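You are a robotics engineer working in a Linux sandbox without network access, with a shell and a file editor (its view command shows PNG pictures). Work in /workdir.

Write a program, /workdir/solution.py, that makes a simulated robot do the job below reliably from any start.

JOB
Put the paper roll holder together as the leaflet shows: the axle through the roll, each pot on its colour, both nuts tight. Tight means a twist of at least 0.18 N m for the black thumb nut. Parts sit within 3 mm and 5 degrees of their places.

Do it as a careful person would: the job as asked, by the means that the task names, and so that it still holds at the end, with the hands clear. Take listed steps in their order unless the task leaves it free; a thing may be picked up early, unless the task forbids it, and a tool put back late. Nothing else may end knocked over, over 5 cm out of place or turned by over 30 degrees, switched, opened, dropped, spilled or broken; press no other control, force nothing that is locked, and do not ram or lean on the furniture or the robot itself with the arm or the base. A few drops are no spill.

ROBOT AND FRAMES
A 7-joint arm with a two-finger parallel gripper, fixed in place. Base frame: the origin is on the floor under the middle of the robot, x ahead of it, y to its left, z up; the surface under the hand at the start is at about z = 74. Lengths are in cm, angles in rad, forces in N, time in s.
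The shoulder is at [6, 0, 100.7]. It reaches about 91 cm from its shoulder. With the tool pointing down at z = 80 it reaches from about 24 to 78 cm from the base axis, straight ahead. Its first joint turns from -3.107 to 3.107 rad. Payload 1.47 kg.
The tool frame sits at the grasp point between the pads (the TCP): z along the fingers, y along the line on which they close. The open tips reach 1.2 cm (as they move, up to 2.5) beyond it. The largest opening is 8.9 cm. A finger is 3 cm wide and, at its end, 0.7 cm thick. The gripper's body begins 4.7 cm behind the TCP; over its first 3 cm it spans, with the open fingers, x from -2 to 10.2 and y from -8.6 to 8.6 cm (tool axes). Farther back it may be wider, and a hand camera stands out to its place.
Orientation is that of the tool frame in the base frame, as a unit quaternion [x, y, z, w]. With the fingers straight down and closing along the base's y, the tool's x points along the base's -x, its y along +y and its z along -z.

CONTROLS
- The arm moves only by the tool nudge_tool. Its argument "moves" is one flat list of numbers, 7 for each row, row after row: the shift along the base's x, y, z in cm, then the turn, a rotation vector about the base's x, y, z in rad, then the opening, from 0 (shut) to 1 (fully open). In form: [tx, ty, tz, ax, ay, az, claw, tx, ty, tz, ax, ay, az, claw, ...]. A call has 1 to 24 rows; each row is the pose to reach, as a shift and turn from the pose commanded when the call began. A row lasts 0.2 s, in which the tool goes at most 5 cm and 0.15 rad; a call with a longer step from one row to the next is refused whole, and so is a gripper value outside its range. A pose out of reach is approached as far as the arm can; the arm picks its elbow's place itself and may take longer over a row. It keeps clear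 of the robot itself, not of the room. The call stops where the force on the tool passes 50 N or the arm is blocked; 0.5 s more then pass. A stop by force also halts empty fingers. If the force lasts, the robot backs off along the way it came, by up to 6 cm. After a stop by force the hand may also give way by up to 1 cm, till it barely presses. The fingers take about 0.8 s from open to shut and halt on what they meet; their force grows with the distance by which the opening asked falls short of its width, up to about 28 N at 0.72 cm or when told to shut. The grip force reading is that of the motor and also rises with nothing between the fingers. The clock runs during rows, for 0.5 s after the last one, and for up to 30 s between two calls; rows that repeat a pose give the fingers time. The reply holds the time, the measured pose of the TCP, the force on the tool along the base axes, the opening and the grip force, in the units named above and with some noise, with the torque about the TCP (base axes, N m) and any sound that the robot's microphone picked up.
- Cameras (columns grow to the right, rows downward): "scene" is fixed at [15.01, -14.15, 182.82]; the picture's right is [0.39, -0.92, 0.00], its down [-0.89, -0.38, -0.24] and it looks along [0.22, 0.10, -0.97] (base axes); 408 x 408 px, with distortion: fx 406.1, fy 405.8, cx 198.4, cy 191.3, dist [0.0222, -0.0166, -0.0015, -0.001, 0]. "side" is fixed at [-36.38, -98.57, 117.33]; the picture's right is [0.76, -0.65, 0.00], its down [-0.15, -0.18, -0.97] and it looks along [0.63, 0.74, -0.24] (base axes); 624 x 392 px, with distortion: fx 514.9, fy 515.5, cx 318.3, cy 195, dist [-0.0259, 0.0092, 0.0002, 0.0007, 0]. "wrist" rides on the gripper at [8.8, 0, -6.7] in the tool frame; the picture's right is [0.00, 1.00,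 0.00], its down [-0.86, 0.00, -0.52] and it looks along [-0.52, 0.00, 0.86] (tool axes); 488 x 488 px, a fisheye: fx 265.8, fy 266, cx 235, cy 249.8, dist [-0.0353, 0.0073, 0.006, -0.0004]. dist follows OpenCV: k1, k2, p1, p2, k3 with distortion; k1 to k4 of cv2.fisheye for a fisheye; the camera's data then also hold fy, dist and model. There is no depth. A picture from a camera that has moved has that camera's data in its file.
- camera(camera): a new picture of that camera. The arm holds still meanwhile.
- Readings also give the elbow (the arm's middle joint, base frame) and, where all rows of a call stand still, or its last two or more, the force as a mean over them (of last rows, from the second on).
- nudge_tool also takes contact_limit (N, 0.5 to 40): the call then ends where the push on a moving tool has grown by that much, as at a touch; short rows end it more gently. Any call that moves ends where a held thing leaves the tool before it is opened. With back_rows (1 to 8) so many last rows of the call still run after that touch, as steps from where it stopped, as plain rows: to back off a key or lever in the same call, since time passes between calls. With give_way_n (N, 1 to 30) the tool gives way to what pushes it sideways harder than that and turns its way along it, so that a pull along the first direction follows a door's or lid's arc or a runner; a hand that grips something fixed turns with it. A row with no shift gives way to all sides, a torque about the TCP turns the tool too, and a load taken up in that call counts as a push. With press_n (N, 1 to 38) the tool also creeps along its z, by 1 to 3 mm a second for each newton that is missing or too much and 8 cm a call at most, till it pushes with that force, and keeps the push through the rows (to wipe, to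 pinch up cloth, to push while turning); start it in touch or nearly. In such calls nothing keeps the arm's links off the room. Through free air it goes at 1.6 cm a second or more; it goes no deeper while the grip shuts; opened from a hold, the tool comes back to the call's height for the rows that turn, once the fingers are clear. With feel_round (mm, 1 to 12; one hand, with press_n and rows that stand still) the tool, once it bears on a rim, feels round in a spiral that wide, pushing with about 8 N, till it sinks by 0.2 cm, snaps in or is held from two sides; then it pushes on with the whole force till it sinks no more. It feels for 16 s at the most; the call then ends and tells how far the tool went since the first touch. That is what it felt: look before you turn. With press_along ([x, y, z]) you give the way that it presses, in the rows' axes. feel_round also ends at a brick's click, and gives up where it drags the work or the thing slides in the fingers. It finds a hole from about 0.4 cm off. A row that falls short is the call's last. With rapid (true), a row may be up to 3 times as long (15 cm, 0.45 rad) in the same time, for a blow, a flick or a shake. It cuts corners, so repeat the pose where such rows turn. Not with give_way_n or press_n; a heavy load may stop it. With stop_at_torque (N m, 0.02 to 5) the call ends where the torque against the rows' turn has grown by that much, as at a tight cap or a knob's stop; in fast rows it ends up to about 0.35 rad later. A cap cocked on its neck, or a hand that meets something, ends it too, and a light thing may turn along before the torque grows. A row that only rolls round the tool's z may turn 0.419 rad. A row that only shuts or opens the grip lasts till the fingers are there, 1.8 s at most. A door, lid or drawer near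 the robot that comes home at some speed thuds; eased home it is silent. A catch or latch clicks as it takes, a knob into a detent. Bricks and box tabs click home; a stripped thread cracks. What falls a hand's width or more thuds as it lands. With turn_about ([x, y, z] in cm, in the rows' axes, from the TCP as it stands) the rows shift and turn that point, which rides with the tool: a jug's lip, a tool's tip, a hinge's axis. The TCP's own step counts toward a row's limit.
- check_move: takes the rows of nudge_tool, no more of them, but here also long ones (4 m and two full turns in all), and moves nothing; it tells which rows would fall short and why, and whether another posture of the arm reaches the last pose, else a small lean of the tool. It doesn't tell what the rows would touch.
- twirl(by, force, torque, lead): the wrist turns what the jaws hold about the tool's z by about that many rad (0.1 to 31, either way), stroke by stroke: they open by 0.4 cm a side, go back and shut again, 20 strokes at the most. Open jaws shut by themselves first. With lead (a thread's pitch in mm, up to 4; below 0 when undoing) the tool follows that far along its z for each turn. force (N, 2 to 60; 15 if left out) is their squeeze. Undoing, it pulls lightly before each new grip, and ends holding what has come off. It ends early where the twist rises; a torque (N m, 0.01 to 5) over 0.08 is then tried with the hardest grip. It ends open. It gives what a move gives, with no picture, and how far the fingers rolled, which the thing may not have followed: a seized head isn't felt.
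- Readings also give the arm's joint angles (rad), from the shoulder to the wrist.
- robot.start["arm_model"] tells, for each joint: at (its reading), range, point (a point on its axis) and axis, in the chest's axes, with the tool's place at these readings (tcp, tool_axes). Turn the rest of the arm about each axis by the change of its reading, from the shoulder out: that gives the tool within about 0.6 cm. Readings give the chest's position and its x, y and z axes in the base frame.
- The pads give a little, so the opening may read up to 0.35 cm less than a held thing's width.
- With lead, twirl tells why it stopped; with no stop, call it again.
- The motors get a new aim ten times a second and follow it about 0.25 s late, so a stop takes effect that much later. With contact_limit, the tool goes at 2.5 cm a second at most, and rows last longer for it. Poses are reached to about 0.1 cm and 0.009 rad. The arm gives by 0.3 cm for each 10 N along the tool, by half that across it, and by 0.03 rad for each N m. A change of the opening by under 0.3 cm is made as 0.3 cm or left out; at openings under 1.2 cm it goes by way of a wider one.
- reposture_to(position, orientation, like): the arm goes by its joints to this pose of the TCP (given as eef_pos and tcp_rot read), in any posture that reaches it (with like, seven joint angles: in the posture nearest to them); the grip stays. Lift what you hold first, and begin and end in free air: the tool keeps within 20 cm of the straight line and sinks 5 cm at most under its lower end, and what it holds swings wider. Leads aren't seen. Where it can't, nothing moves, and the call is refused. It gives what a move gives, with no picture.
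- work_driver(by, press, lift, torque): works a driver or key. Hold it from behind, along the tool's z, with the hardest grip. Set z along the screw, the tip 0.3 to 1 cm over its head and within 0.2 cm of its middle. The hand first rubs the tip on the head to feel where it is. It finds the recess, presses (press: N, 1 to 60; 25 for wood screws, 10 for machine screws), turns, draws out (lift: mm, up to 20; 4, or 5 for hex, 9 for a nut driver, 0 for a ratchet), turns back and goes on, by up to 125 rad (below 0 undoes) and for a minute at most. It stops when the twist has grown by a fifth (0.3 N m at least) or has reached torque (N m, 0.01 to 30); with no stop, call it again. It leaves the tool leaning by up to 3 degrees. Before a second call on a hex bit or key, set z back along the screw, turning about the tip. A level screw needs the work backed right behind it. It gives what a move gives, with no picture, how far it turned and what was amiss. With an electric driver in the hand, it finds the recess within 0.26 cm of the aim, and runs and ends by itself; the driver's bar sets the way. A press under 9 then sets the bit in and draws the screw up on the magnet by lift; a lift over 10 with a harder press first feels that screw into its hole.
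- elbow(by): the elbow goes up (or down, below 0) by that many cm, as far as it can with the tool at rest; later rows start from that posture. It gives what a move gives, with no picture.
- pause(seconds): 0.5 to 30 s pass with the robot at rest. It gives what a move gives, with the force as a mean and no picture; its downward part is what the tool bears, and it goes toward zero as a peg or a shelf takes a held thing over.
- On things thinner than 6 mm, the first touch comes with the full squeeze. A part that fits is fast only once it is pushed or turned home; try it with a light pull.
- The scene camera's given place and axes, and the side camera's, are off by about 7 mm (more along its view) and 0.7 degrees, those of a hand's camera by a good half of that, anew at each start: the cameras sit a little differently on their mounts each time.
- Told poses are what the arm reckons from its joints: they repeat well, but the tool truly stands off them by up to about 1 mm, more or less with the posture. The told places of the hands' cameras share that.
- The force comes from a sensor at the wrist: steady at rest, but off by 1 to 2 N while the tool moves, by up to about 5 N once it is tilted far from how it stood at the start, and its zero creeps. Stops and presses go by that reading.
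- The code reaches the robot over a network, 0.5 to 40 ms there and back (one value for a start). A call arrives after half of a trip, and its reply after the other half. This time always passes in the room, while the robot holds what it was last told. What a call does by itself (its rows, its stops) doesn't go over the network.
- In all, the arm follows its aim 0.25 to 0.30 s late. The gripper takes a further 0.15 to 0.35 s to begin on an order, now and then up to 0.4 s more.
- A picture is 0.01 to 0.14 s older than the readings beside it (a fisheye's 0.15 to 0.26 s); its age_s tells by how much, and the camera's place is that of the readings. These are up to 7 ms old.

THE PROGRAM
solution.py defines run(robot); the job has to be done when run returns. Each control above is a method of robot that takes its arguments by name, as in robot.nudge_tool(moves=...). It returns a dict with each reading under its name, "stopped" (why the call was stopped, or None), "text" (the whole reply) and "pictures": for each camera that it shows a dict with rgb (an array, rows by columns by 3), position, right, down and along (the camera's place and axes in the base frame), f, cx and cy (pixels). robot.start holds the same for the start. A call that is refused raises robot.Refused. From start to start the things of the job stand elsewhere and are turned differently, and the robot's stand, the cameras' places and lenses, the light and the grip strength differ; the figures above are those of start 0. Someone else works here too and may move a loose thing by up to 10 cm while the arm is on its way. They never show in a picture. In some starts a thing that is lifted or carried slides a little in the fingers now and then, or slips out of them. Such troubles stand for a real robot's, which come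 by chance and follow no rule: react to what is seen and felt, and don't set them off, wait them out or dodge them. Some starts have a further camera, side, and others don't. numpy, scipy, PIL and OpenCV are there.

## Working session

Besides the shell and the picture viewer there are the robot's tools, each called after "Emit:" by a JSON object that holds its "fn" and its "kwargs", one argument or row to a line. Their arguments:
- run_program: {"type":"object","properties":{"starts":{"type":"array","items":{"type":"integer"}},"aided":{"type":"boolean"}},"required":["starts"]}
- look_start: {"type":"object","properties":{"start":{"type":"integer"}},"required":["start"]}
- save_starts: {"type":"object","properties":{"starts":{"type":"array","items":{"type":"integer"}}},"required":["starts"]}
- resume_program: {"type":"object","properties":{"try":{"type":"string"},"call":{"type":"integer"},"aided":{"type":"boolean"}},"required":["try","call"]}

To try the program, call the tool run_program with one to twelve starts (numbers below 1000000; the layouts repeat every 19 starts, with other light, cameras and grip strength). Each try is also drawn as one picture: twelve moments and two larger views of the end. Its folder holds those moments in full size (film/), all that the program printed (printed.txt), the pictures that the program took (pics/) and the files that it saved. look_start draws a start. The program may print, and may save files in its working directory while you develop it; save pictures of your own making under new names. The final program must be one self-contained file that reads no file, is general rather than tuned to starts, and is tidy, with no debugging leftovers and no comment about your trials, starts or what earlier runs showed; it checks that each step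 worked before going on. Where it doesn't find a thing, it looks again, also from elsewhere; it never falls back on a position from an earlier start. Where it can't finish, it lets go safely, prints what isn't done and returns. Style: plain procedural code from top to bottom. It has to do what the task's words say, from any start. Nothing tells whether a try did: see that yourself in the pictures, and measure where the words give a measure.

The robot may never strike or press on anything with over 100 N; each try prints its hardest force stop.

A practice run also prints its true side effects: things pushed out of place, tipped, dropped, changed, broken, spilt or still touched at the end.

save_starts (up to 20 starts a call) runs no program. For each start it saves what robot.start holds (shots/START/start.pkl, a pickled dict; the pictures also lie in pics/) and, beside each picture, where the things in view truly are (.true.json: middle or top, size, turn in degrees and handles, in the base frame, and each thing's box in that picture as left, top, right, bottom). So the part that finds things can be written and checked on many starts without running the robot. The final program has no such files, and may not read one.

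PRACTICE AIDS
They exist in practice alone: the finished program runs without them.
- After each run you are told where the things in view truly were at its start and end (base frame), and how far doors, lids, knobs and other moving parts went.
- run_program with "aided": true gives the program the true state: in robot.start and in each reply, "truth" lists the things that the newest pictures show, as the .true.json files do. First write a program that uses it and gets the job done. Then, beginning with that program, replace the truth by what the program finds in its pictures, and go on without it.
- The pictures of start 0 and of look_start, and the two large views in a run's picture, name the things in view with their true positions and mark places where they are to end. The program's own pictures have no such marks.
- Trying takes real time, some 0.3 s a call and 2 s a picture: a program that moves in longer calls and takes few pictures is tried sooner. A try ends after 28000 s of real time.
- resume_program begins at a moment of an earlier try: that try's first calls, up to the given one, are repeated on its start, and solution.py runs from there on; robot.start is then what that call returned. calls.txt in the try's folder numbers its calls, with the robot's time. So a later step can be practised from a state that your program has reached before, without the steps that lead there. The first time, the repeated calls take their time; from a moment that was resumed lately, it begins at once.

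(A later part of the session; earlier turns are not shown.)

```bash
cd /workdir; cat src/s1_base.py src/s2_arm.py
```

```text
"""Puts the paper roll holder together: pots, cheeks, roll on its axle, guide bar, thumb nuts.

Lengths are in cm, angles in rad, and a pose is a 4 x 4 matrix in the robot's base frame.
Each thing has a small model. It is found by its colour in the hand camera's pictures and
then measured by fitting the model's edges to the edges in the pictures.
"""
from contextlib import suppress
from functools import lru_cache
from itertools import islice, product

import cv2
import numpy as np
from scipy.spatial import ConvexHull
from scipy.spatial.transform import Rotation

X, Y, Z = np.eye(3)
PI = np.pi

# The kit. Places on the base are counted from the middle of its top.
BASE_THICK, BOARD_THICK = 2.3, 1.8
RECESS_X = {"red": -10.5, "yellow": -3.5, "green": 3.5, "blue": 10.5}
RECESS_Y, RECESS_DEPTH = 7.6, 1.0
SLOT_X, SLOT_DEPTH, BOARD_SLOT_DEPTH = 12.0, 1.5, 1.2
STUD_X, STUD_Y, STUD_HEIGHT, WASHER = 12.6, -8.8, 2.0, 0.08
POT_RADIUS, POT_HEIGHT = 2.5, 5.6
CHEEK_THICK, CHEEK_WIDTH, CHEEK_HEIGHT, NOTCH_DEPTH = 1.6, 5.6, 8.6, 3.0
ROLL_RADIUS, CORE_RADIUS, ROLL_LENGTH = 2.8, 1.0, 21.0
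AXLE_RADIUS, AXLE_LENGTH = 0.8, 23.8
BAR_LENGTH, BAR_WIDTH, BAR_THICK = 28.0, 2.2, 1.0
NUT_RADIUS, NUT_HEIGHT, NUT_PITCH, NUT_TRAVEL = 1.38, 1.3, 0.1, 0.6

POTS = [colour + " pot" for colour in RECESS_X]
CHEEKS = ["first cheek", "second cheek"]
NUTS = ["first nut", "second nut"]
SUPPORTS = ["base", "roll board", "parts board"]
PAINTS = ["red", "yellow", "green", "blue", "teal", "wood", "white", "dark", "edge"]

# The robot, and the table's height until it has been measured.
TABLE = 74.0
FULL_OPENING = 8.9
TIP_GIVE = 0.07
SHOULDER = np.array([6.0, 0.0, 100.7])
CAMERA_POST = np.array([-8.3, 17.5])
WRIST_BEHIND = 24.7

state = {}      # the robot, its last reading, the pose and opening last asked for, and so on
places = {}     # name -> pose of each thing that is known and not in the hand
held = {}       # name -> pose in the tool frame of what the hand carries


class Stuck(Exception):
    """A step cannot go on."""


# ---------------------------------------------------------------- poses

def shift(x=0.0, y=0.0, z=0.0):
    pose = np.eye(4)
    pose[:3, 3] = x, y, z
    return pose


def turn(vector):
    """The pose that turns by a rotation vector."""
    pose = np.eye(4)
    pose[:3, :3] = cv2.Rodrigues(np.array(vector, float))[0]
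    return pose


def turn_of(pose):
    return Rotation.from_matrix(pose[:3, :3]).as_rotvec()


def moved(pose, step, spin=(0, 0, 0)):
    """The pose shifted, and turned about its own origin, in the axes of its parent frame."""
    result = turn(spin) @ pose
    result[:3, 3] = pose[:3, 3] + step
    return result


def between(start, end, share):
    return moved(start, share * (end - start)[:3, 3], share * turn_of(end @ inverse(start)))


def inverse(pose):
    return np.linalg.inv(pose)


def carry(pose, points):
    return np.asarray(points, float) @ pose[:3, :3].T + pose[:3, 3]


def length(vectors):
    return np.linalg.norm(vectors, axis=-1)


def unit(vectors):
    return vectors / (length(vectors)[..., None] + 1e-12)


def wrap(angle):
    return (angle + PI) % (2 * PI) - PI


def heading(vector):
    return np.arctan2(vector[1], vector[0])


def bearing(pose):
    return heading(pose[:3, 3] - SHOULDER)


def gap(one, other):
    return length((one - other)[:3, 3])


def tool_down(yaw, tilt=0.0):
    """Fingers down with the camera towards yaw; a tilt swings the fingers that way too."""
    return turn(yaw * Z) @ turn(PI * X) @ turn(tilt * Y)


# ---------------------------------------------------------------- models
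# An edge sample is a row: point, tangent, the normals of its two faces, sort, paint.
# A sharp edge shows wherever one of its faces does, a round one only in the outline,
# and a rough one serves only to bring the model near. A mouth, and the outline of a
# black thing, must be darker inside than outside.

ROUGH, ROUND, SHARP, MOUTH, BLACK = range(5)


def circle(radius, x=0.0, y=0.0, corners=36):
    angles = np.arange(corners) * 2 * PI / corners
    return np.c_[x + radius * np.cos(angles), y + radius * np.sin(angles)]


def rectangle(along, across, x=0.0, y=0.0):
    return np.array([(-1, -1), (1, -1), (1, 1), (-1, 1)]) * (along / 2, across / 2) + (x, y)


def edge(start, end, one, other, spacing, sort=SHARP, paint=None):
    start, end = np.array(start, float), np.array(end, float)
    count = max(1, round(length(end - start) / spacing))
    points = start + (np.arange(count)[:, None] + 0.5) / count * (end - start)
    rest = np.r_[unit(end - start), one, other, sort, PAINTS.index(paint) if paint else -1]
    return np.c_[points, np.tile(rest, (count, 1))]


def sides(profile):
    """Start, end and outward normal of each side of an anticlockwise profile."""
    ends = np.roll(profile, -1, axis=0)
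    return [(a, b, unit(np.array([b[1] - a[1], a[0] - b[0], 0]))) for a, b in zip(profile, ends)]


def rim(profile, z, spacing, up=1.0, inward=0.0, sort=SHARP):
    """The rim of an opening in a flat face, seen from the side that up and inward point to."""
    return np.vstack([edge((*a, z), (*b, z), up * Z - inward * out, up * Z - inward * out, spacing, sort)
                      for a, b, out in sides(profile)])


def patch(profile, z, paint):
    """The outline of a flat patch of paint."""
    return np.vstack([edge((*a, z), (*b, z), Z + 0.1 * out, 0.1 * out - Z, 1.0, ROUGH, paint)
                      for a, b, out in sides(profile)])


def placed(edges, frame):
    directions = edges[:, 3:12].reshape(-1, 3) @ frame[:3, :3].T
    return np.c_[carry(frame, edges[:, :3]), directions.reshape(-1, 9), edges[:, 12:]]


def planes_of(corners):
    return np.unique(ConvexHull(corners).equations.round(4), axis=0)


def prism(profile, low, high, paint, spacing, frame=np.eye(4), more=()):
    """The model of a convex prism along z, with further edges, all turned by frame."""
    walls = sides(profile)
    edges, sort = list(more), SHARP if len(walls) < 9 else ROUND
    for (a, b, out), before in zip(walls, walls[-1:] + walls):
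        edges.append(edge((*a, high), (*b, high), Z, out, spacing, SHARP, paint))
        edges.append(edge((*a, low), (*b, low), -Z, out, spacing, SHARP, paint))
        edges.append(edge((*a, low), (*a, high), before[2], out, spacing, sort, paint))
    edges = placed(np.vstack(edges), frame)
    corners = carry(frame, [(*corner, z) for corner in profile for z in (low, high)])
    cloud = np.vstack([corners, edges[:, :3]])
    cloud = cloud[np.unique((cloud / 0.6).round(), axis=0, return_index=True)[1]]
    return {"edges": edges, "solids": [planes_of(corners)], "corners": corners, "cloud": cloud,
            "paint": paint, "radius": length(corners).max()}


def cylinder(radius, height, chamfers, paint, spacing, frame=np.eye(4), more=()):
    """The model of a cylinder along z with a chamfer at each end, of which only the outline counts."""
    walls, more = sides(circle(1.0, corners=48 if radius > 1 else 24)), list(more)
    for (side, chamfer), (a, b, out) in product(zip((-1, 1), chamfers), walls):
        slope = unit(out + side * Z)
        for size, back, face in ((radius, chamfer, out), (radius - chamfer, 0, side * Z)):
            z = side * (height / 2 - back)
            more.append(edge((*size * a, z), (*size * b, z), slope, face, spacing, ROUND, paint))
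    model = prism(circle(radius, corners=len(walls)), -height / 2, height / 2, paint, spacing, frame, more)
    model["edges"] = model["edges"][model["edges"][:, 12] != SHARP]
    return model


def base_model():
    more = []
    for colour, x in RECESS_X.items():
        disc = circle(2.19, x, RECESS_Y)
        more += [rim(circle(2.55, x, RECESS_Y), 0, 0.5), patch(disc, -0.9, colour),
                 rim(disc, -0.9, 0.5, 0.2, 0.9)]
    for side in (-1, 1):
        more += [rim(rectangle(1.63, 5.63, side * SLOT_X), 0, 0.35),
                 rim(circle(0.92, side * STUD_X, STUD_Y, 24), WASHER, 0.5)]
    model = prism(rectangle(32, 23), -BASE_THICK, 0, "wood", 0.9, more=more)
    model["edges"][model["edges"][:, 2] < -1.1, 12] = ROUGH
    for side in (-1, 1):
        stud = prism(circle(0.3, side * STUD_X, STUD_Y, 8), 0, STUD_HEIGHT, None, 1.0)
        model["solids"] += stud["solids"]
    return model


def cheek_model():
    """Its notch opens upwards and to +x. The short edges count thrice, as they tell its height in the fingers."""
    top, face, back = CHEEK_HEIGHT / 2, CHEEK_THICK / 2, -0.15
    half = [(CHEEK_WIDTH / 2, -top), (CHEEK_WIDTH / 2, top - 0.8), (2.2, top)]
    profile = np.array(half + [(-y, z) for y, z in half[::-1]])
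    model = prism(profile, -face, face, "teal", 0.3, turn(2 * PI / 3 * unit(X + Y + Z)))
    x, y, z = model["edges"][:, :3].T
    floor = top - NOTCH_DEPTH
    notch = [edge((back, -1.2, top), (back, 1.2, top), Z, Z, 0.15),
             edge((face, -0.84, floor), (face, 0.84, floor), X, X, 0.2)]
    for side in (-1, 1):
        notch += [edge((back, side * 1.2, top), (face, side * 1.2, top), Z, Z, 0.15),
                  edge((face, side * 0.84, floor), (face, side * 0.84, top - 0.85), X, X, 0.2)]
    short = model["edges"][abs(model["edges"][:, 3]) > 0.9]
    model["edges"] = np.vstack([model["edges"][~((x > 0) & (abs(y) < 1.3) & (z > 0))], short, short] + notch)
    return model


def make_models():
    mouth = [rim(circle(2.2, corners=80), POT_HEIGHT / 2, 0.5, sort=MOUTH)]
    core = [rim(circle(CORE_RADIUS)[::side], side * ROLL_LENGTH / 2, 0.5, side, sort=MOUTH) for side in (-1, 1)]
    holes = [rim(circle(0.36, x, 0, 16), side * BAR_THICK / 2, 0.5, side)
             for x in (-STUD_X, STUD_X) for side in (-1, 1)]
    bore = [rim(circle(0.35, corners=12)[::side], side * NUT_HEIGHT / 2, 0.5, side, sort=MOUTH) for side in (-1, 1)]
    board = prism(rectangle(30, 25), -BOARD_THICK, 0, "wood", 1.0)
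    wedge = np.array([(-9.65, 0), (9.65, 0), (0, 26.5)])
    models = {
        "base": base_model(), "roll board": board, "parts board": board,
        "leaflet": prism(wedge, -21, 21, "white", 1.0, turn(PI / 2 * X)),
        "roll": prism(circle(ROLL_RADIUS, corners=48), -ROLL_LENGTH / 2, ROLL_LENGTH / 2, "white", 0.5,
                      turn(PI / 2 * Y), core),
        "axle": cylinder(AXLE_RADIUS, AXLE_LENGTH, (0.2, 0.2), "wood", 0.3, turn(PI / 2 * Y)),
        "bar": prism(rectangle(BAR_LENGTH, BAR_WIDTH), -BAR_THICK / 2, BAR_THICK / 2, "teal", 0.4, more=holes),
    }
    front = models["leaflet"]["edges"][models["leaflet"]["edges"][:, 0] < 0.01]
    models["leaflet"].update(edges=front, cloud=front[:, :3])
    for colour in RECESS_X:
        models[colour + " pot"] = cylinder(POT_RADIUS, POT_HEIGHT, (0.2, 0.03), colour, 0.3, more=mouth)
    for cheek, nut in zip(CHEEKS, NUTS):
        models[cheek] = cheek_model()
        models[nut] = cylinder(NUT_RADIUS, NUT_HEIGHT, (0.1, 0.1), "dark", 0.2, more=bore)
    return models


MODELS = make_models()


def kind_of(name):
    return name.split()[-1]


def round_axis(name):
    return {"pot": Z, "nut": Z, "roll": X, "axle": X}.get(kind_of(name))


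@lru_cache(maxsize=None)
def symmetries(name):
    """The turns that leave a thing as it was; those about a round thing's axis come in steps."""
    halves = [0 * X] + {"nut": [X], "roll": [Z], "axle": [Z], "bar": [X, Y, Z]}.get(kind_of(name), [])
    spins = [0 * X] if round_axis(name) is None else [step * PI / 12 * round_axis(name) for step in range(24)]
    return np.array([turn(PI * half) @ turn(spin) for half in halves for spin in spins])


def tip_reach(opening):
    """How far the finger tips reach beyond the TCP at an opening."""
    return np.sqrt(5.5 ** 2 - (3.5465 - (FULL_OPENING - opening) / 2) ** 2) - 3.004


@lru_cache(maxsize=None)
def hand_parts(opening):
    """Surface points of the hand's convex parts in the tool frame; the finger blades come first."""
    inner, tip = opening / 2, tip_reach(opening)
    elbow = max(inner + 4.2, 6.3)
    finger = [((-1.5, 1.5, inner, inner + 0.7, tip), (-1.5, 1.5, inner, inner + 1.3, tip - 3.9), 0.5),
              ((-1.5, 1.5, inner, inner + 1.6, tip - 3.9), (-1.5, 1.5, inner, inner + 3.3, tip - 5.8), 0.9),
              ((-1.5, 1.5, inner, inner + 3.3, tip - 5.8), (-1.5, 1.5, 1.0, elbow, -6.5), 1.2),
              ((-1.5, 1.5, 1.0, elbow, -6.5), (-1.5, 1.5, 1.0, elbow, -8.5), 1.5)]
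    body = [((-2.7, 2.7, -5.3, 5.3, -4.7), (-3.75, 3.75, -4.5, 4.5, -15.0), 1.4),
            ((7.2, 10.2, -1.7, 1.7, -5.3), (7.2, 11.8, -1.7, 1.7, -8.2), 1.0),
            ((3.0, 11.8, -1.7, 1.7, -8.2), (3.0, 11.0, -1.7, 1.7, -12.0), 1.8),
            ((-5.6, -3.0, -2.0, 2.0, -7.5), (-5.6, -3.0, -2.0, 2.0, -12.5), 1.8),
            ((-4.0, 4.0, -4.0, 4.0, -15.0), (-4.5, 4.5, -4.5, 4.5, -29.0), 3.0)]
    parts = []
    for (front, back, spacing), side in list(product(finger, (1, -1))) + list(product(body, (1,))):
        sizes = (front[1] - front[0], back[3] - back[2], front[4] - back[4])
        grid = np.array(list(product(*[np.linspace(0, 1, 2 + int(abs(size) / spacing)) for size in sizes])))
        a, b, c = grid[((grid == 0) | (grid == 1)).any(axis=1)].T
        x0, x1, y0, y1, z = (np.array(front) + c[:, None] * (np.array(back) - front)).T
        parts.append(np.c_[x0 + a * (x1 - x0), side * (y0 + b * (y1 - y0)), z])
    return parts


def hand_cloud(opening):
    return np.vstack(hand_parts(round(opening, 1)))


def distance_to(name, pose, points):
    """Distance of each point from a thing; below zero inside it, and rather too small than too great."""
    local = carry(inverse(pose), points)
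    corners = MODELS[name]["corners"]
    rough = np.maximum(local - corners.max(axis=0), corners.min(axis=0) - local).max(axis=1)
    near = rough < 4
    if near.any():
        rough[near] = np.min([(local[near] @ planes[:, :3].T + planes[:, 3]).max(axis=1)
                              for planes in MODELS[name]["solids"]], axis=0)
    return rough


def clearance(points, but=()):
    """The least distance from the points to the table and the known things; the leaflet counts as nearer."""
    least = points[:, 2].min() - state["table"]
    low = points[points[:, 2] < state["table"] + 16]
    for name, pose in places.items():
        if name == "leaflet":
            least = min(least, distance_to(name, pose, points).min() - 0.7)
        elif name not in but and len(low):
            least = min(least, distance_to(name, pose, low).min())
    return least


# ---------------------------------------------------------------- the arm

def arm_at(joints):
    """Each joint's place and axis, and the tool's pose, at these joint angles."""
    model, chain = state["arm"], state["chest"]
    points, axes = [], []
    for point, axis, angle, start in zip(model["point"], model["axis"], joints, model["at"]):
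        points.append(chain[:3, :3] @ point + chain[:3, 3])
        axes.append(chain[:3, :3] @ axis)
        joint = turn(np.multiply(axis, angle - start))
        joint[:3, 3] = point - joint[:3, :3] @ point
        chain = chain @ joint
    tool = shift(*model["tcp"])
    tool[:3, :3] = np.transpose(model["tool_axes"])
    return np.array(points), np.array(axes), chain @ tool


def solve_arm(pose, joints):
    """Joint angles near the given ones, with the same third one, that give a tool pose; or None."""
    joints = np.array(joints, float)
    for _ in range(30):
        points, axes, tool = arm_at(joints)
        error = np.r_[(pose - tool)[:3, 3] / 30, turn_of(pose @ inverse(tool))]
        if abs(error).max() < 1e-3:
            return joints
        jacobian = np.vstack([np.cross(axes, tool[:3, 3] - points).T / 30, axes.T])
        jacobian[:, 2] = 0
        step = np.linalg.solve(jacobian.T @ jacobian + 1e-3 * np.eye(7), jacobian.T @ error)
        joints += step * min(1, 0.5 / abs(step).max())
    return None


def within_reach(pose):
    wrist = carry(pose, -WRIST_BEHIND * Z)
    return 24 < length(wrist - SHOULDER) < 71 and length((wrist - SHOULDER)[:2]) > 17


def posture_for(pose):
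    """Joint angles for a tool pose, elbow up, off the joints' ends and the camera's post; or None."""
    if not within_reach(pose):
        return None
    spare = np.array([0.15, 0.15, 0.15, 0.07, 0.15, 0.15, 0.2])
    low, high = np.transpose(state["arm"]["range"]) + (spare, -spare)
    first = bearing(pose @ shift(z=-WRIST_BEHIND))
    for swivel in (0.0, -0.4, 0.4, -0.8, 0.8):
        joints = solve_arm(pose, [first, 0.2, swivel, 1.6, 0.0, 1.2, first - heading(pose[:3, 1]) - PI / 2])
        if joints is None:
            return None
        joints[6] = wrap(joints[6])
        if length(arm_at(joints)[0][3, :2] - CAMERA_POST) > 13:
            return joints if (joints > low).all() and (joints < high).all() else None
    return None


def tool_pose():
    """The tool's pose as last measured."""
    pose = shift(*state["reading"]["eef_pos"])
    pose[:3, :3] = Rotation.from_quat(state["reading"]["tcp_rot"]).as_matrix()
    return pose


def command(control, aim, **arguments):
    """Runs one of the robot's controls; aim is where it should leave the tool, if that is known."""
    reading = getattr(state["robot"], control)(**arguments)
    state["reading"] = reading
    state["aim"] = tool_pose()
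    if aim is not None and not reading["stopped"] and gap(aim, state["aim"]) < 0.6:
        state["aim"] = aim
    if held and "left the tool" in (reading["stopped"] or ""):
        state["reading"] = state["robot"].pause(seconds=1.0)
        raise Stuck("the %s slipped out of the fingers" % next(iter(held)))
    return reading["stopped"]


def follow(poses, **options):
    """Sends one row for each tool pose; gives why the robot stopped, or None."""
    start, rows = state["aim"], []
    for pose in poses:
        rows += [*(pose - start)[:3, 3], *turn_of(pose @ inverse(start)), state["opening"] / FULL_OPENING]
    return command("nudge_tool", poses[-1], moves=[float(value) for value in rows], **options)


def move(pose, step=3.0, **options):
    """Moves the tool in a straight line, step cm a row; gives why the robot stopped, or None."""
    start = state["aim"]
    count = int(max(gap(pose, start) / step, length(turn_of(pose @ inverse(start))) / 0.12)) + 1
    poses = [between(start, pose, (row + 1) / count) for row in range(count)]
    for first in range(0, count, 24):
        stopped = follow(poses[first:first + 24], **options)
        if stopped:
            return stopped
    return None


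def move_by(step, rate=3.0, **options):
    return move(moved(state["aim"], step), rate, **options)


def set_opening(opening):
    """Opens or shuts the fingers; gives the opening that they then have."""
    state["opening"] = float(np.clip(opening, 0, FULL_OPENING))
    follow([state["aim"]] * 2)
    return state["reading"]["opening"]


def room_at(pose, but=()):
    """Clearance of the hand and its load with the tool at a pose."""
    clouds = [hand_cloud(state["reading"]["opening"])]
    clouds += [carry(grip, MODELS[name]["cloud"]) for name, grip in held.items()]
    return clearance(carry(pose, np.vstack(clouds)), but)


def room_along(start, end):
    """Clearance along a straight move, which may be as tight as it likes next to its start."""
    count = int(gap(start, end) / 1.5) + 1
    allowed = max(0.0, 1.5 - room_at(start))
    return min(room_at(between(start, end, share)) + allowed for share in np.linspace(0, 1, count + 1)[1:])


def lifted(pose, height, pull):
    """The pose raised until hand and load are height above the table, and drawn in towards the robot."""
    clouds = [hand_cloud(state["reading"]["opening"])]
    clouds += [carry(grip, MODELS[name]["cloud"]) for name, grip in held.items()]
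    rise = max(0.0, state["table"] + height - carry(pose, np.vstack(clouds))[:, 2].min())
    outward = (pose[:3, 3] - SHOULDER) * (1, 1, 0)
    return moved(pose, rise * Z - unit(outward) * min(pull, max(0.0, length(outward) - 38)))


def find_way(goal):
    """The lowest free way to a pose: up, across by the joints, and down. None if there is none."""
    heights = (5, 7, 9, 11, 14, 19, 30) if held else (12, 19, 30)
    ways = sorted(product(heights, (0, 8, 16, 28), (0, 8, 16, 28)), key=lambda way: way[0] + 0.3 * (way[1] + way[2]))
    legs = {}
    for height, *pulls in ways:
        for end, (pose, pull) in enumerate(zip((state["aim"], goal), pulls)):
            if (end, height, pull) not in legs:
                via = lifted(pose, height, pull)
                joints = posture_for(via) if end else solve_arm(via, state["reading"]["joint angles"])
                free = joints is not None and room_at(via) > 1.4 and room_along(pose, via) > 1.2
                legs[end, height, pull] = (via, joints) if free else None
        first, last = legs[0, height, pulls[0]], legs[1, height, pulls[1]]
        if first and last:
            count = int(abs((last[1] - first[1]) * (3, 3, 2, 3, 1, 1, 0.8)).max() / 0.1) + 2
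            if all(room_at(arm_at(joints)[2]) > 1.4 for joints in np.linspace(first[1], last[1], count)):
                return first, last
    return None


def swing(pose, joints):
    """Goes to a pose by the joints, or straight if the robot refuses that."""
    try:
        return command("reposture_to", pose, position=pose[:3, 3].tolist(), like=joints.tolist(),
                       orientation=Rotation.from_matrix(pose[:3, :3]).as_quat().tolist())
    except state["robot"].Refused:
        return move(pose)


def travel(goal):
    """Takes the tool to a pose in free air; tells whether it got there."""
    way = find_way(goal)
    if way is None:
        return False
    (start, first), (end, last) = way
    if gap(start, state["aim"]) > 0.3 and move(start):
        return False
    count = int(abs((last - first) * (1, 1, 1, 1, 0.5, 0.5, 0.2)).max() / 0.55) + 1
    for joints in np.linspace(first, last, count + 1)[1:-1]:
        if swing(arm_at(joints)[2], joints):
            return False
    if swing(end, last) or (gap(end, goal) > 0.01 and move(goal)):
        return False
    return gap(tool_pose(), goal) < 0.6


def begin(robot):
    chest = shift(*robot.start["chest position"])
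    chest[:3, :3] = np.transpose(robot.start["chest axes"])
    state.update(robot=robot, reading=robot.start, arm=robot.start["arm_model"], chest=chest,
                 opening=FULL_OPENING, table=TABLE, mount=np.eye(4), calibrated=False, casts=[],
                 mounted=[], holes=[], misses=[], homes={}, threaded=False, hangs=0, tight=[])
    state["aim"] = tool_pose()
    state["eye"] = inverse(tool_pose()) @ camera_pose(robot.start["pictures"]["wrist"])
```

```bash
cd /workdir; cat src/s3_vision.py src/s4_find.py
```

```text
# ---------------------------------------------------------------- pictures

def camera_pose(picture):
    """A camera's pose as the robot tells it."""
    pose = shift(*picture["position"])
    pose[:3, :3] = np.transpose([picture["right"], picture["down"], picture["along"]])
    return pose


def camera_of(view):
    """The hand camera's pose for a picture, with the measured error of its mount taken out."""
    return view["told"] @ state["mount"]


def project(view, points):
    """Pixels of points in the hand camera's fisheye picture."""
    camera = camera_of(view)
    local = (points - camera[:3, 3]) @ camera[:3, :3]
    radius = np.hypot(local[..., 0], local[..., 1]) + 1e-9
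    angle = np.minimum(np.arctan2(radius, local[..., 2]), 1.4)
    scale = angle * np.polyval(view["lens"], angle * angle) / radius
    return local[..., :2] * scale[..., None] * view["focal"] + view["centre"]


def sample(image, pixels):
    """An image's values between its pixels; zero outside it."""
    flat = pixels.reshape(-1, 2)
    grid = np.resize(flat, (len(flat) // 1024 + 1, 1024, 2)).astype(np.float32)
    values = cv2.remap(image, grid, None, cv2.INTER_LINEAR)
    return values.reshape(-1, *image.shape[2:])[:len(flat)].reshape(*pixels.shape[:-1], *image.shape[2:])


def ramp(values, zero, one):
    return np.clip((values - zero) / (one - zero), 0, 1)


def paint_maps(view, rgb):
    """For each paint, how well each pixel matches it, after taking out the colour cast."""
    free = view["free"] > 0.5
    soft = cv2.GaussianBlur(rgb, (0, 0), 0.8) + 1
    pixels = soft[free & (soft.max(axis=2) > 40) & (soft.max(axis=2) < 240)][::5]
    chroma, cast = np.log(pixels / pixels.mean(axis=1, keepdims=True)), np.zeros(3)
    for tolerance in (0.3, 0.15):
        grey = np.ptp(chroma - cast, axis=1) < tolerance
        if grey.sum() > 100:
            cast = np.median(chroma[grey], axis=0)
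    state["casts"].append(cast)
    gain = np.exp(-np.median(state["casts"], axis=0)).astype(np.float32)
    hue, strength, light = cv2.split(cv2.cvtColor(soft * gain, cv2.COLOR_RGB2HSV))
    hue = (hue + 60) % 360 - 60
    strength *= ramp(light, 6, 16)

    def band(low, high, least):
        return (ramp(hue, low - 3, low + 3) * ramp(hue, high + 3, high - 3)
                * ramp(strength, least - 0.06, least + 0.06))

    yellow = band(34, 72, 0.38) * ramp(strength + 0.02 * (hue - 40), 0.58, 0.7)
    greyness = ramp(strength, 0.3, 0.16)
    level = np.log(light + 8)
    size = int(np.clip(2.2 * view["focal"][0] / max(camera_of(view)[2, 3] - state["table"], 8), 7, 61)) | 1
    hollow = cv2.morphologyEx(level, cv2.MORPH_BLACKHAT, np.ones((size, size)))
    wood = band(19, 62, 0.2) * (1 - yellow)
    white = ramp(strength, 0.24, 0.14) * ramp(light / np.percentile(light[free], 97), 0.5, 0.75)
    white = cv2.morphologyEx(cv2.erode(white, np.ones((3, 3))), cv2.MORPH_CLOSE, np.ones((2 * size + 1,) * 2))
    slope = np.hypot(*[length(cv2.Sobel(np.log(soft + 12), -1, *order)) for order in ((1, 0), (0, 1))])
    maps = [band(-25, 17, 0.33), yellow, band(80, 148, 0.32), band(207, 255, 0.32), band(150, 200, 0.28), wood,
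            white, ramp(hollow, 0.08, 0.5) * np.maximum(greyness, ramp(light, 45, 25)),
            ramp(slope / np.median(slope[free]), 2.0, 6.0)]
    return {paint: image.astype(np.float32) for paint, image in zip(PAINTS, maps)}


def make_view(picture, tool, opening):
    told = camera_pose(picture)
    told[:3, 3] = carry(tool, state["eye"][:3, 3])
    view = {"told": told, "tool": tool, "lens": np.r_[picture["dist"][::-1], 1],
            "focal": np.array([picture["f"], picture["fy"]]), "centre": np.array([picture["cx"], picture["cy"]])}
    rgb = picture["rgb"].astype(np.float32)
    rows, columns = np.indices(rgb.shape[:2])
    free = np.hypot(columns - picture["cx"], rows - picture["cy"]) < 0.97 * picture["f"]
    free = (free & (rows < picture["cy"] + 0.57 * picture["f"])).astype(np.uint8)
    for part in hand_parts(round(opening, 1))[:8]:
        hull = cv2.convexHull(project(view, carry(tool, part)).astype(np.int32))
        cv2.fillConvexPoly(free, hull, 0)
    margin = 7 if state["calibrated"] else 41
    view["free"] = cv2.erode(free, np.ones((margin, margin)), borderValue=1).astype(np.float32)
    view["free"][:3], view["free"][:, :3], view["free"][:, -3:] = 0, 0, 0
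    view["paints"] = paint_maps(view, rgb)
    view["image"] = cv2.GaussianBlur(np.sqrt(rgb + 10), (0, 0), 0.6)
    view["grain"] = np.median(length(np.diff(view["image"], axis=1))[view["free"][:, 1:] > 0]) + 0.02
    return view


def take_view():
    """A picture of the hand camera, once the arm has come to rest."""
    state["reading"] = state["robot"].pause(seconds=0.5)
    picture = state["robot"].camera(camera="wrist")["pictures"]["wrist"]
    return make_view(picture, tool_pose(), state["reading"]["opening"])


def known_in(view):
    """Poses of the things on the table and in the hand when a picture was taken."""
    return {**places, **{name: view["tool"] @ grip for name, grip in held.items()}}


def unhidden(eye, points, things, but):
    """Which points none of the things hides from an eye."""
    seen, sights = np.ones(len(points), bool), points - eye
    for name, pose in things.items():
        centre = pose[:3, 3] - eye
        share = np.clip(sights @ centre / (sights * sights).sum(axis=1), 0, 1)
        near = seen & (length(share[:, None] * sights - centre) < MODELS[name]["radius"])
        if name in but or not near.any():
            continue
        planes = MODELS[name]["solids"][0]
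        start = planes[:, :3] @ carry(inverse(pose), eye) + planes[:, 3] + (0.2 if name in SUPPORTS else -0.05)
        rate = sights[near] @ pose[:3, :3] @ planes[:, :3].T + 1e-9
        cross = -start / rate
        seen[near] = (np.where(rate < 0, cross, 0).max(axis=1).clip(0)
                      > np.where(rate > 0, cross, 1).min(axis=1).clip(None, 1))
    return seen


def in_sight(view, points, but):
    """Which points show in a picture, as far as the hand and the other known things tell."""
    seen = sample(view["free"], project(view, points)) > 0.99
    seen[seen] = unhidden(camera_of(view)[:3, 3], points[seen], known_in(view), but)
    return seen


def edges_in(view, name, pose, by_paint):
    """The model's edge samples that show in a picture, with their pixels and outward pixel normals."""
    edges = MODELS[name]["edges"].copy()
    sights = carry(inverse(pose), camera_of(view)[:3, 3]) - edges[:, :3]
    one, other = (sights * edges[:, 6:9]).sum(axis=1) > 0, (sights * edges[:, 9:12]).sum(axis=1) > 0
    edges[(one != other) & (edges[:, 13] == PAINTS.index("dark")), 12] = BLACK
    if by_paint:
        edges = edges[(one != other) & (edges[:, 13] >= 0)]
    else:
        edges = edges[((edges[:, 12] >= SHARP) & (one | other)) | ((edges[:, 12] == ROUND) & (one != other))]
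    edges = placed(edges, pose)
    edges = edges[in_sight(view, edges[:, :3], [name])]
    points = edges[:, :3]
    pixels = project(view, points)
    along = unit(project(view, points + 0.01 * edges[:, 3:6]) - pixels)
    normals = along[:, ::-1] * (1, -1)
    outward = project(view, points + 0.01 * (edges[:, 6:9] + edges[:, 9:12])) - pixels
    normals *= np.where(((outward * normals).sum(axis=1) < 0) | (edges[:, 12] == MOUTH), -1, 1)[:, None]
    return edges, pixels, normals


def peaks(response, offsets, reach):
    """For each row the offset and the height of its best peak, nearer ones being preferred."""
    before, middle, after = response[:, :-2], response[:, 1:-1], response[:, 2:]
    tops = middle * (middle >= before) * (middle >= after)
    best = np.arange(len(tops)), (tops * np.exp(-(offsets[1:-1] / reach) ** 2)).argmax(axis=1)
    bend = np.minimum(before[best] - 2 * middle[best] + after[best], -1e-9)
    fraction = np.clip(0.5 * (before[best] - after[best]) / bend, -1, 1)
    return offsets[1:-1][best[1]] + fraction * (offsets[1] - offsets[0]), tops[best]


def paint_steps(view, edges, pixels, normals, reach):
    """Where along each normal the thing's paint ends, and how clearly."""
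    offsets = np.arange(-14, 15) * max(reach / 9, 0.5)
    lines = pixels[:, None] + offsets[:, None] * normals[:, None]
    profile = np.zeros(lines.shape[:2])
    for paint in np.unique(edges[:, 13]):
        profile[edges[:, 13] == paint] = sample(view["paints"][PAINTS[int(paint)]], lines[edges[:, 13] == paint])
    sums = np.cumsum(profile, axis=1)
    response = (2 * sums[:, 4:-4] - sums[:, :-8] - sums[:, 8:]) / 4
    free = sample(view["free"], lines) > 0.99
    response *= free[:, 2:-6] & free[:, 7:-1]
    offset, height = peaks(response, offsets[4:-4] + (offsets[1] - offsets[0]) / 2, 1.5 * reach)
    return offset, ramp(height, 0.15, 0.6)


def picture_steps(view, edges, pixels, normals, reach):
    """Where along each normal the picture has an edge, and how clearly."""
    offsets = np.arange(-reach - 1.5, reach + 1.6, 0.375)
    lines = pixels[:, None] + offsets[:, None] * normals[:, None]
    along = (normals[:, ::-1] * (1, -1))[:, None]
    profile = sum(sample(view["image"], lines + side * along) for side in (-1.5, -0.5, 0.5, 1.5)) / 4
    steps = profile[:, 4:] - profile[:, :-4]
    steps[edges[:, 12] >= MOUTH] = steps[edges[:, 12] >= MOUTH].clip(0)
    offset, height = peaks(length(steps), offsets[2:-2], reach)
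    return offset, ramp(height / view["grain"], 1.5, 4.0)


def pixels_per_cm(view, pose):
    return view["focal"][0] / max(gap(camera_of(view), pose), 8)


def constraints(view, name, pose, reach, by_paint):
    """Edge points, how a shift of each moves it across its edge in pixels, the offsets found and weights."""
    edges, pixels, normals = edges_in(view, name, pose, by_paint)
    points = edges[:, :3]
    offset, clear = (paint_steps if by_paint else picture_steps)(view, edges, pixels, normals, reach)
    slopes = np.stack([((project(view, points + 0.01 * axis) - pixels) * normals).sum(axis=1) * 100
                       for axis in (X, Y, Z)], axis=1)
    scale = max(0.4, reach / (2 if by_paint else 3.5))
    return points, slopes, offset, clear / (1 + (offset / scale) ** 2) / (2.5 * scale) ** 2


def stages(view, name, pose, rough):
    """The reach in pixels of each round of a fit, and whether it goes by paint; rough is the doubt in cm."""
    scale = pixels_per_cm(view, pose)
    by_paint = rough >= 1 and kind_of(name) not in ("nut", "axle")
    coarse = [(max(3.0, share * rough * scale), by_paint) for share in (1, 1, 0.6, 0.35, 0.2) if share * rough > 0.25]
    return coarse + [(max(reach, cm * scale), False) for reach, cm in ((3, 0.25), (2, 0.15), (1.5, 0.1), (1.5, 0.07))]


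def fit(name, guess, views, doubt, rough, frame=np.eye(4)):
    """The pose near a guess at which a model's edges best match the pictures.

    doubt tells how far the guess may be off: three shifts and three turns, in the axes of frame.
    """
    axes = np.kron(np.eye(2), frame[:3, :3])
    prior = axes @ np.diag(1 / np.square(doubt)) @ axes.T
    pose = guess
    for rounds in zip(*[stages(view, name, guess, rough) for view in views]):
        matrix = prior + np.diag([2.0] * 3 + [2.0 * MODELS[name]["radius"] ** 2] * 3)
        pull = prior @ np.r_[(guess - pose)[:3, 3], turn_of(guess @ inverse(pose))]
        for view, (reach, by_paint) in zip(views, rounds):
            points, slopes, offset, weight = constraints(view, name, pose, reach, by_paint)
            rows = np.c_[slopes, np.cross(points - pose[:3, 3], slopes)]
            matrix += rows.T @ (weight[:, None] * rows)
            pull += rows.T @ (weight * offset)
        step = np.linalg.solve(matrix, pull)
        pose = moved(pose, step[:3], step[3:])
    return pose


def agreement(name, pose, views):
    """The share of a model's edges that the pictures bear out, and their number less those they don't."""
    cloud = MODELS[name]["cloud"]
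    inside = carry(pose, 0.7 * cloud[::len(cloud) // 40 + 1] + 0.3 * cloud.mean(axis=0))
    good, count, painted = 0.0, 0, [0.0]
    for view in views:
        near = max(0.9, 0.07 * pixels_per_cm(view, pose))
        edges, pixels, normals = edges_in(view, name, pose, False)
        offset, clear = picture_steps(view, edges, pixels, normals, 1.5 * near)
        good += (clear * ramp(abs(offset), 1.5 * near, 0.5 * near)).sum()
        count += len(edges)
        if name in NUTS:
            outer, inner = [sample(view["image"], pixels + way * 2.5 * near * normals).sum(axis=1) for way in (1, -1)]
            painted += list((outer / (inner + 1e-6) - 1)[edges[:, 12] == BLACK])
        else:
            pixels = project(view, inside[in_sight(view, inside, [name])])
            painted += list(sample(view["paints"][MODELS[name]["paint"]], pixels))
    paint = ramp(np.percentile(painted, 35), 0.02, 0.12) if name in NUTS else ramp(np.mean(painted), 0.1, 0.55)
    paint = 1.0 if name in ("base", "axle", "roll") else paint
    return paint * good / max(count, 40), paint * good - 0.45 * count


def calibrate(views, rough, height_doubt=1.0):
    """Fits the base and the error of the camera's mount together, and with them the table's height."""
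    first = places["base"]
    slack = np.zeros((len(views), 3))
    prior = 1 / np.square([3, 3, height_doubt, 0.002, 0.002, 0.1] + [0.7] * 3 + [0.012] * 3 + [0.03] * slack.size)
    for rounds in zip(*[stages(view, "base", first, rough) for view in views]):
        base = places["base"]
        matrix = np.diag(prior)
        pull = prior * np.r_[(first - base)[:3, 3], turn_of(first @ inverse(base)),
                             -state["mount"][:3, 3], -turn_of(state["mount"]), -slack.ravel()]
        for index, (view, (reach, by_paint)) in enumerate(zip(views, rounds)):
            points, slopes, offset, weight = constraints(view, "base", moved(base, slack[index]), reach, by_paint)
            camera = camera_of(view)
            rows = np.zeros((len(points), len(prior)))
            rows[:, :12] = np.c_[slopes, np.cross(points - base[:3, 3], slopes), -slopes @ view["told"][:3, :3],
                                 -np.cross(points - camera[:3, 3], slopes) @ view["told"][:3, :3]]
            rows[:, 12 + 3 * index:15 + 3 * index] = slopes
            matrix += rows.T @ (weight[:, None] * rows)
            pull += rows.T @ (weight * offset)
        step = np.linalg.solve(matrix, pull)
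        places["base"] = moved(base, step[:3], step[3:6])
        state["mount"] = moved(state["mount"], step[6:9], step[9:12])
        slack += step[12:].reshape(-1, 3)
    state["table"] = places["base"][2, 3] - BASE_THICK


# ---------------------------------------------------------------- finding things

LEVEL = (3, 3, 0.01, 0.001, 0.001, 0.3)     # doubts for a fit: the thing lies flat at a known height,
FLAT = (3, 3, 0.5, 0.001, 0.001, 0.3)       # at some height,
FREE = (3, 3, 1.0, 0.5, 0.5, 0.5)           # or it may lie in any way
GOOD = 0.48                                 # the share of its edges that a thing must show


def level_at(points):
    """The height of the table, or of the board that lies on it, under each point."""
    levels = np.full(len(points), state["table"])
    for name in SUPPORTS:
        if name in places:
            local = carry(inverse(places[name]), points)
            levels[(abs(local[:, :2]) < MODELS[name]["corners"].max(axis=0)[:2]).all(axis=1)] = places[name][2, 3]
    return levels


def rests(name):
    """The usual ways in which a thing lies on a surface at z = 0, each with the turn after which it repeats."""
    on_side, on_face = turn(PI / 2 * X), turn(PI / 2 * Y)
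    return {
        "base": [(shift(z=BASE_THICK), 2 * PI)],
        "board": [(shift(z=BOARD_THICK), PI)],
        "leaflet": [(shift(), 2 * PI)],
        "pot": [(shift(z=POT_HEIGHT / 2), 0), (shift(z=POT_RADIUS) @ on_side, PI)],
        "cheek": [(shift(z=CHEEK_HEIGHT / 2 - BOARD_SLOT_DEPTH), PI),
                  (shift(z=CHEEK_THICK / 2) @ on_face, PI), (shift(z=CHEEK_WIDTH / 2) @ on_side, PI)],
        "roll": [(shift(z=ROLL_RADIUS - 0.6), PI), (shift(z=ROLL_RADIUS), PI)],
        "axle": [(shift(z=AXLE_RADIUS + 1), PI), (shift(z=AXLE_RADIUS), PI)],
        "bar": [(shift(z=BAR_THICK / 2 + 0.8), PI), (shift(z=BAR_THICK / 2), PI)],
        "nut": [(shift(z=NUT_HEIGHT / 2), 0), (shift(z=NUT_RADIUS) @ on_side, PI)],
    }[kind_of(name)]


def probes(name, rest):
    """Groups of points round a resting thing, each with a paint and a weight: above 0 where it should show."""
    model = MODELS[name]
    cloud = carry(rest, model["cloud"])
    cloud = cloud[np.random.default_rng(0).permutation(len(cloud))[:30]]
    corners = carry(rest, model["corners"])
    middle, half = (corners.max(axis=0) + corners.min(axis=0)) / 2, np.ptp(corners, axis=0) / 2
    inside = middle + (cloud - middle) * (1 - np.clip(half / 4, 0.3, 1.0) / half)
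    footprint = corners[ConvexHull(corners[:, :2]).vertices, :2]
    border = np.vstack([edge((*a, 0), (*b, 0), out, out, 0.2) for a, b, out in sides(footprint)])
    border = border[np.linspace(0, len(border), 24, endpoint=False).astype(int)]
    outline = border[:, :3] + Z * middle[2]
    outside = outline + 1.2 * border[:, 6:9]
    if name == "leaflet":
        inside, outside = [cloud + (cloud - cloud.mean(axis=0)) * share for share in (-0.1, 0.15)]
    groups = [(inside, model["paint"], 1.0), (outside, model["paint"], -0.7)]
    if name == "base":
        groups += [(carry(rest, np.c_[circle(1.2, x, RECESS_Y, 4), np.full(4, -0.5)]), colour, 0.5)
                   for colour, x in RECESS_X.items()]
    if kind_of(name) == "nut":
        groups += [(outline, "edge", 0.7), (outside, "edge", -0.5)]
    if name == "axle":
        groups = [(inside, "wood", 0.5), (outline, "edge", 1.0), (outside, "edge", -0.5)]
    return middle, half, groups


def paint_at(views, paint, points, least=False):
    """The paint at points: its mean, or its least, over the pictures that show them."""
    values, seen = [], []
    for view in views:
        pixels = project(view, points)
        values.append(sample(view["paints"][paint], pixels))
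        seen.append(sample(view["free"], pixels) > 0.5)
    values, seen = np.array(values), np.array(seen)
    if least:
        return np.where(seen.any(axis=0), np.where(seen, values, 1).min(axis=0), 0.4)
    return ((values * seen).sum(axis=0) + 0.06) / (seen.sum(axis=0) + 0.2)


def taken(name, points):
    """Which points lie in another known thing."""
    result = np.zeros(len(points), bool)
    for other, pose in places.items():
        if other != name and (other in SUPPORTS) == (name in SUPPORTS) and {name, other} != {"axle", "roll"}:
            result |= distance_to(other, pose, points) < (6 if name in SUPPORTS else 0.3)
    return result


def sweep(name, views, centre, radius, count):
    """The resting poses within radius of a centre that best match the paints in the pictures."""
    model, found = MODELS[name], []
    for rest, period in rests(name):
        middle, half, groups = probes(name, rest)
        steps = np.clip(half[:2] / 3, 0.4, 2.0)
        grid = np.stack(np.meshgrid(*[np.arange(-radius, radius, step) for step in steps], 0), axis=-1).reshape(-1, 3)
        grid = grid[length(grid) < radius]
        for yaw in np.arange(0, period + 1e-6, np.clip(1.6 * steps.min() / half[:2].max(), 0.05, PI / 6)):
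            if name == "leaflet" and np.cos(yaw - bearing(shift(*centre))) < 0.6:
                continue
            spin = turn(yaw * Z)
            spots = carry(spin, grid) + centre
            spots[:, 2] = state["table"] if name in SUPPORTS + ["leaflet"] else level_at(spots)
            tests = spots[:, None] + carry(spin, groups[0][0][:3])
            spots = spots[paint_at(views, model["paint"], tests).mean(axis=1) > (0.12 if name in NUTS else 0.4)]
            spots = spots[~taken(name, spots + middle)]
            if len(spots):
                score = sum(weight * paint_at(views, paint, spots[:, None] + carry(spin, points),
                                              weight < 0 and name != "leaflet").mean(axis=1)
                            for points, paint, weight in groups)
                for _ in range(count):
                    best = score.argmax()
                    found.append((score[best], shift(*spots[best]) @ spin @ rest))
                    score[length(spots - spots[best]) < 2.5] = -9
    poses = []
    for score, pose in sorted(found, key=lambda entry: -entry[0]):
        if score > 0.1 and len(poses) < count and all(gap(pose, other) > 0.6 * model["radius"] + 1 for other in poses):
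            poses.append(pose)
    return poses


def other_ways(name, pose):
    """Poses at the same place from which to try again: the thing's rests, and leaning ones."""
    kind, at = kind_of(name), shift(*pose[:3, 3])
    if kind in ("pot", "nut"):
        return [at] + [at @ turn(yaw * Z) @ turn(lean * X) for lean, turns in ((PI / 2, 4), (PI / 4, 6))
                       for yaw in np.arange(turns) * (PI if lean > 1 else 2 * PI) / turns]
    if kind == "cheek":
        return [at @ turn(yaw * Z) @ turn(lean * Y) @ turn(roll * X) for yaw in np.arange(8) * PI / 4
                for lean in (0, 0.5, 1.1) for roll in (0, PI / 2) if lean or yaw < PI]
    if kind in ("roll", "axle", "bar"):
        return [pose @ turn(pitch * Y) @ turn(roll * X) for pitch in (-0.3, -0.12, 0.12, 0.3)
                for roll in ((0, PI / 4, PI / 2, -PI / 4) if kind == "bar" else (0,))]
    return []


def flips(name):
    """Half turns that leave a thing's outline almost as it was."""
    return {"pot": [turn(PI * X)], "cheek": [turn(PI * axis) for axis in (X, Y, Z)]}.get(kind_of(name), [])


def clearest(views, name, pose):
    """The three nearest pictures that show a thing."""
    points = carry(pose, MODELS[name]["cloud"][::5])
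    worth = [in_sight(view, points, [name]).mean() * pixels_per_cm(view, pose) for view in views]
    return [views[index] for index in np.argsort(worth)[::-1][:3]]


def best_fit(name, starts, views, doubt, rough, frame=np.eye(4)):
    """The best of the fits from several starts, with its share and merit."""
    fits = [fit(name, start, views, doubt, rough, frame) for start in starts]
    fits = [pose for pose in fits if not taken(name, pose[None, :3, 3])[0]]
    return max([(pose, *agreement(name, pose, views)) for pose in fits], key=lambda entry: entry[2],
               default=(None, 0.0, -np.inf))


def settled(name, pose):
    """The pose tipped into the nearest way of lying flat."""
    up, axis = pose[2, :3], round_axis(name)
    ups = [X, Y, Z, -X, -Y, -Z] if axis is None else [axis, -axis, unit(up - (up @ axis) * axis)]
    up = pose[:3, :3] @ max(ups, key=lambda direction: direction @ up)
    return moved(pose, 0, unit(np.cross(up, Z)) * np.arccos(min(up[2], 1)))


def polish(name, starts, views, doubt, rough):
    """The best fit from the starts, tried again flipped and a little aside in case it took one edge for another."""
    best = best_fit(name, starts, views, doubt, rough)
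    changes = [way * size * np.eye(6)[index] for index, size in enumerate((0.3, 0.3, 0.3, 0.2, 0.2))
               for way in (-1, 1) if doubt[index] > size]
    for rough in () if best[0] is None else (0.7, 0) if doubt == FREE else (0,):
        ways = [moved(best[0] @ flip, change[:3], change[3:])
                for flip in [np.eye(4)] + flips(name) for change in [np.zeros(6)] + changes]
        best = max(best, best_fit(name, ways, views, doubt, rough), key=lambda entry: entry[2])
    return best


def rather(plain, other, margin):
    """The plainer of two fits, unless the other is clearly better."""
    return other if other[1] > plain[1] + margin and other[2] > plain[2] else plain


def flat_fit(name, guess, views, rough):
    """The best fit of a thing lying flat, at the height of one of its rests if that does about as well."""
    flat = polish(name, [settled(name, guess)], views, FLAT, rough)
    if flat[0] is None:
        return flat
    corners, starts = MODELS[name]["corners"], []
    for rest, _ in rests(name):
        rise = level_at(flat[0][None, :3, 3])[0] + rest[2, 3] - flat[0][2, 3]
        if abs(rise) < 0.6 and abs(np.ptp(corners @ rest[2, :3]) - np.ptp(corners @ flat[0][2, :3])) < 0.2:
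            starts.append(moved(flat[0], rise * Z))
    return rather(polish(name, starts, views, LEVEL, 0), flat, 0.12)


def refine(name, guess, views, enough=0.8, rough=1.2):
    """The pose, share and merit of a thing near a guess; with less than enough, other ways to lie are tried."""
    if name == "leaflet":
        return best_fit(name, [fit(name, guess, views, (9, 9, 0.01, 0.001, 0.001, 0.5), 6)], views, LEVEL, 1.5)
    views = clearest(views, name, guess)
    if name in SUPPORTS:
        starts = [guess @ shift(*aside) for aside in ((0, 0), (-3, 0), (3, 0), (0, -3), (0, 3))]
        return best_fit(name, starts, views, LEVEL, 2 * rough)
    flat = flat_fit(name, guess, views, rough)
    if flat[1] >= enough:
        return flat
    free = polish(name, [guess] + other_ways(name, guess), views, FREE, rough)
    if free[0] is None:
        return flat
    flat = max(flat, flat_fit(name, free[0], views, 0), key=lambda entry: entry[2])
    return rather(flat, free, 0.06 if abs(free[0] - settled(name, free[0])).max() > 0.12 else 0.2)


def oddness(name, pose):
    """How much it speaks against a nut at a pose that it floats, lies far from the boards or was missed there."""
    points = carry(pose, MODELS[name]["cloud"])
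    away = min(distance_to(other, places[other], points).min() for other in SUPPORTS if other in places)
    return (0.3 * (abs((points[:, 2] - level_at(points)).min()) > 0.4) + 0.02 * max(0.0, away - 8)
            + 0.2 * sum(gap(pose, miss) < 2 for miss in state["misses"]))


def search(name, views, centre, radius, wanted=1):
    """The likeliest poses of a thing within radius of a centre, the best first."""
    starts = sweep(name, views, centre, radius, wanted + {"nut": 14, "axle": 8}.get(kind_of(name), 2))
    found = [refine(name, start, views, 0) for start in starts]
    if sum(share > 0.75 for _, share, _ in found) < wanted:
        found[:wanted + 1] = [refine(name, start, views) for start in starts[:wanted + 1]]
    found = [(share - (oddness(name, pose) if name in NUTS else 0), pose) for pose, share, _ in found if share > 0.35]
    poses = []
    for _, pose in sorted(found, key=lambda entry: -entry[0]):
        if all(gap(pose, other) > 1.5 for other in poses):
            poses.append(pose)
    return poses
```

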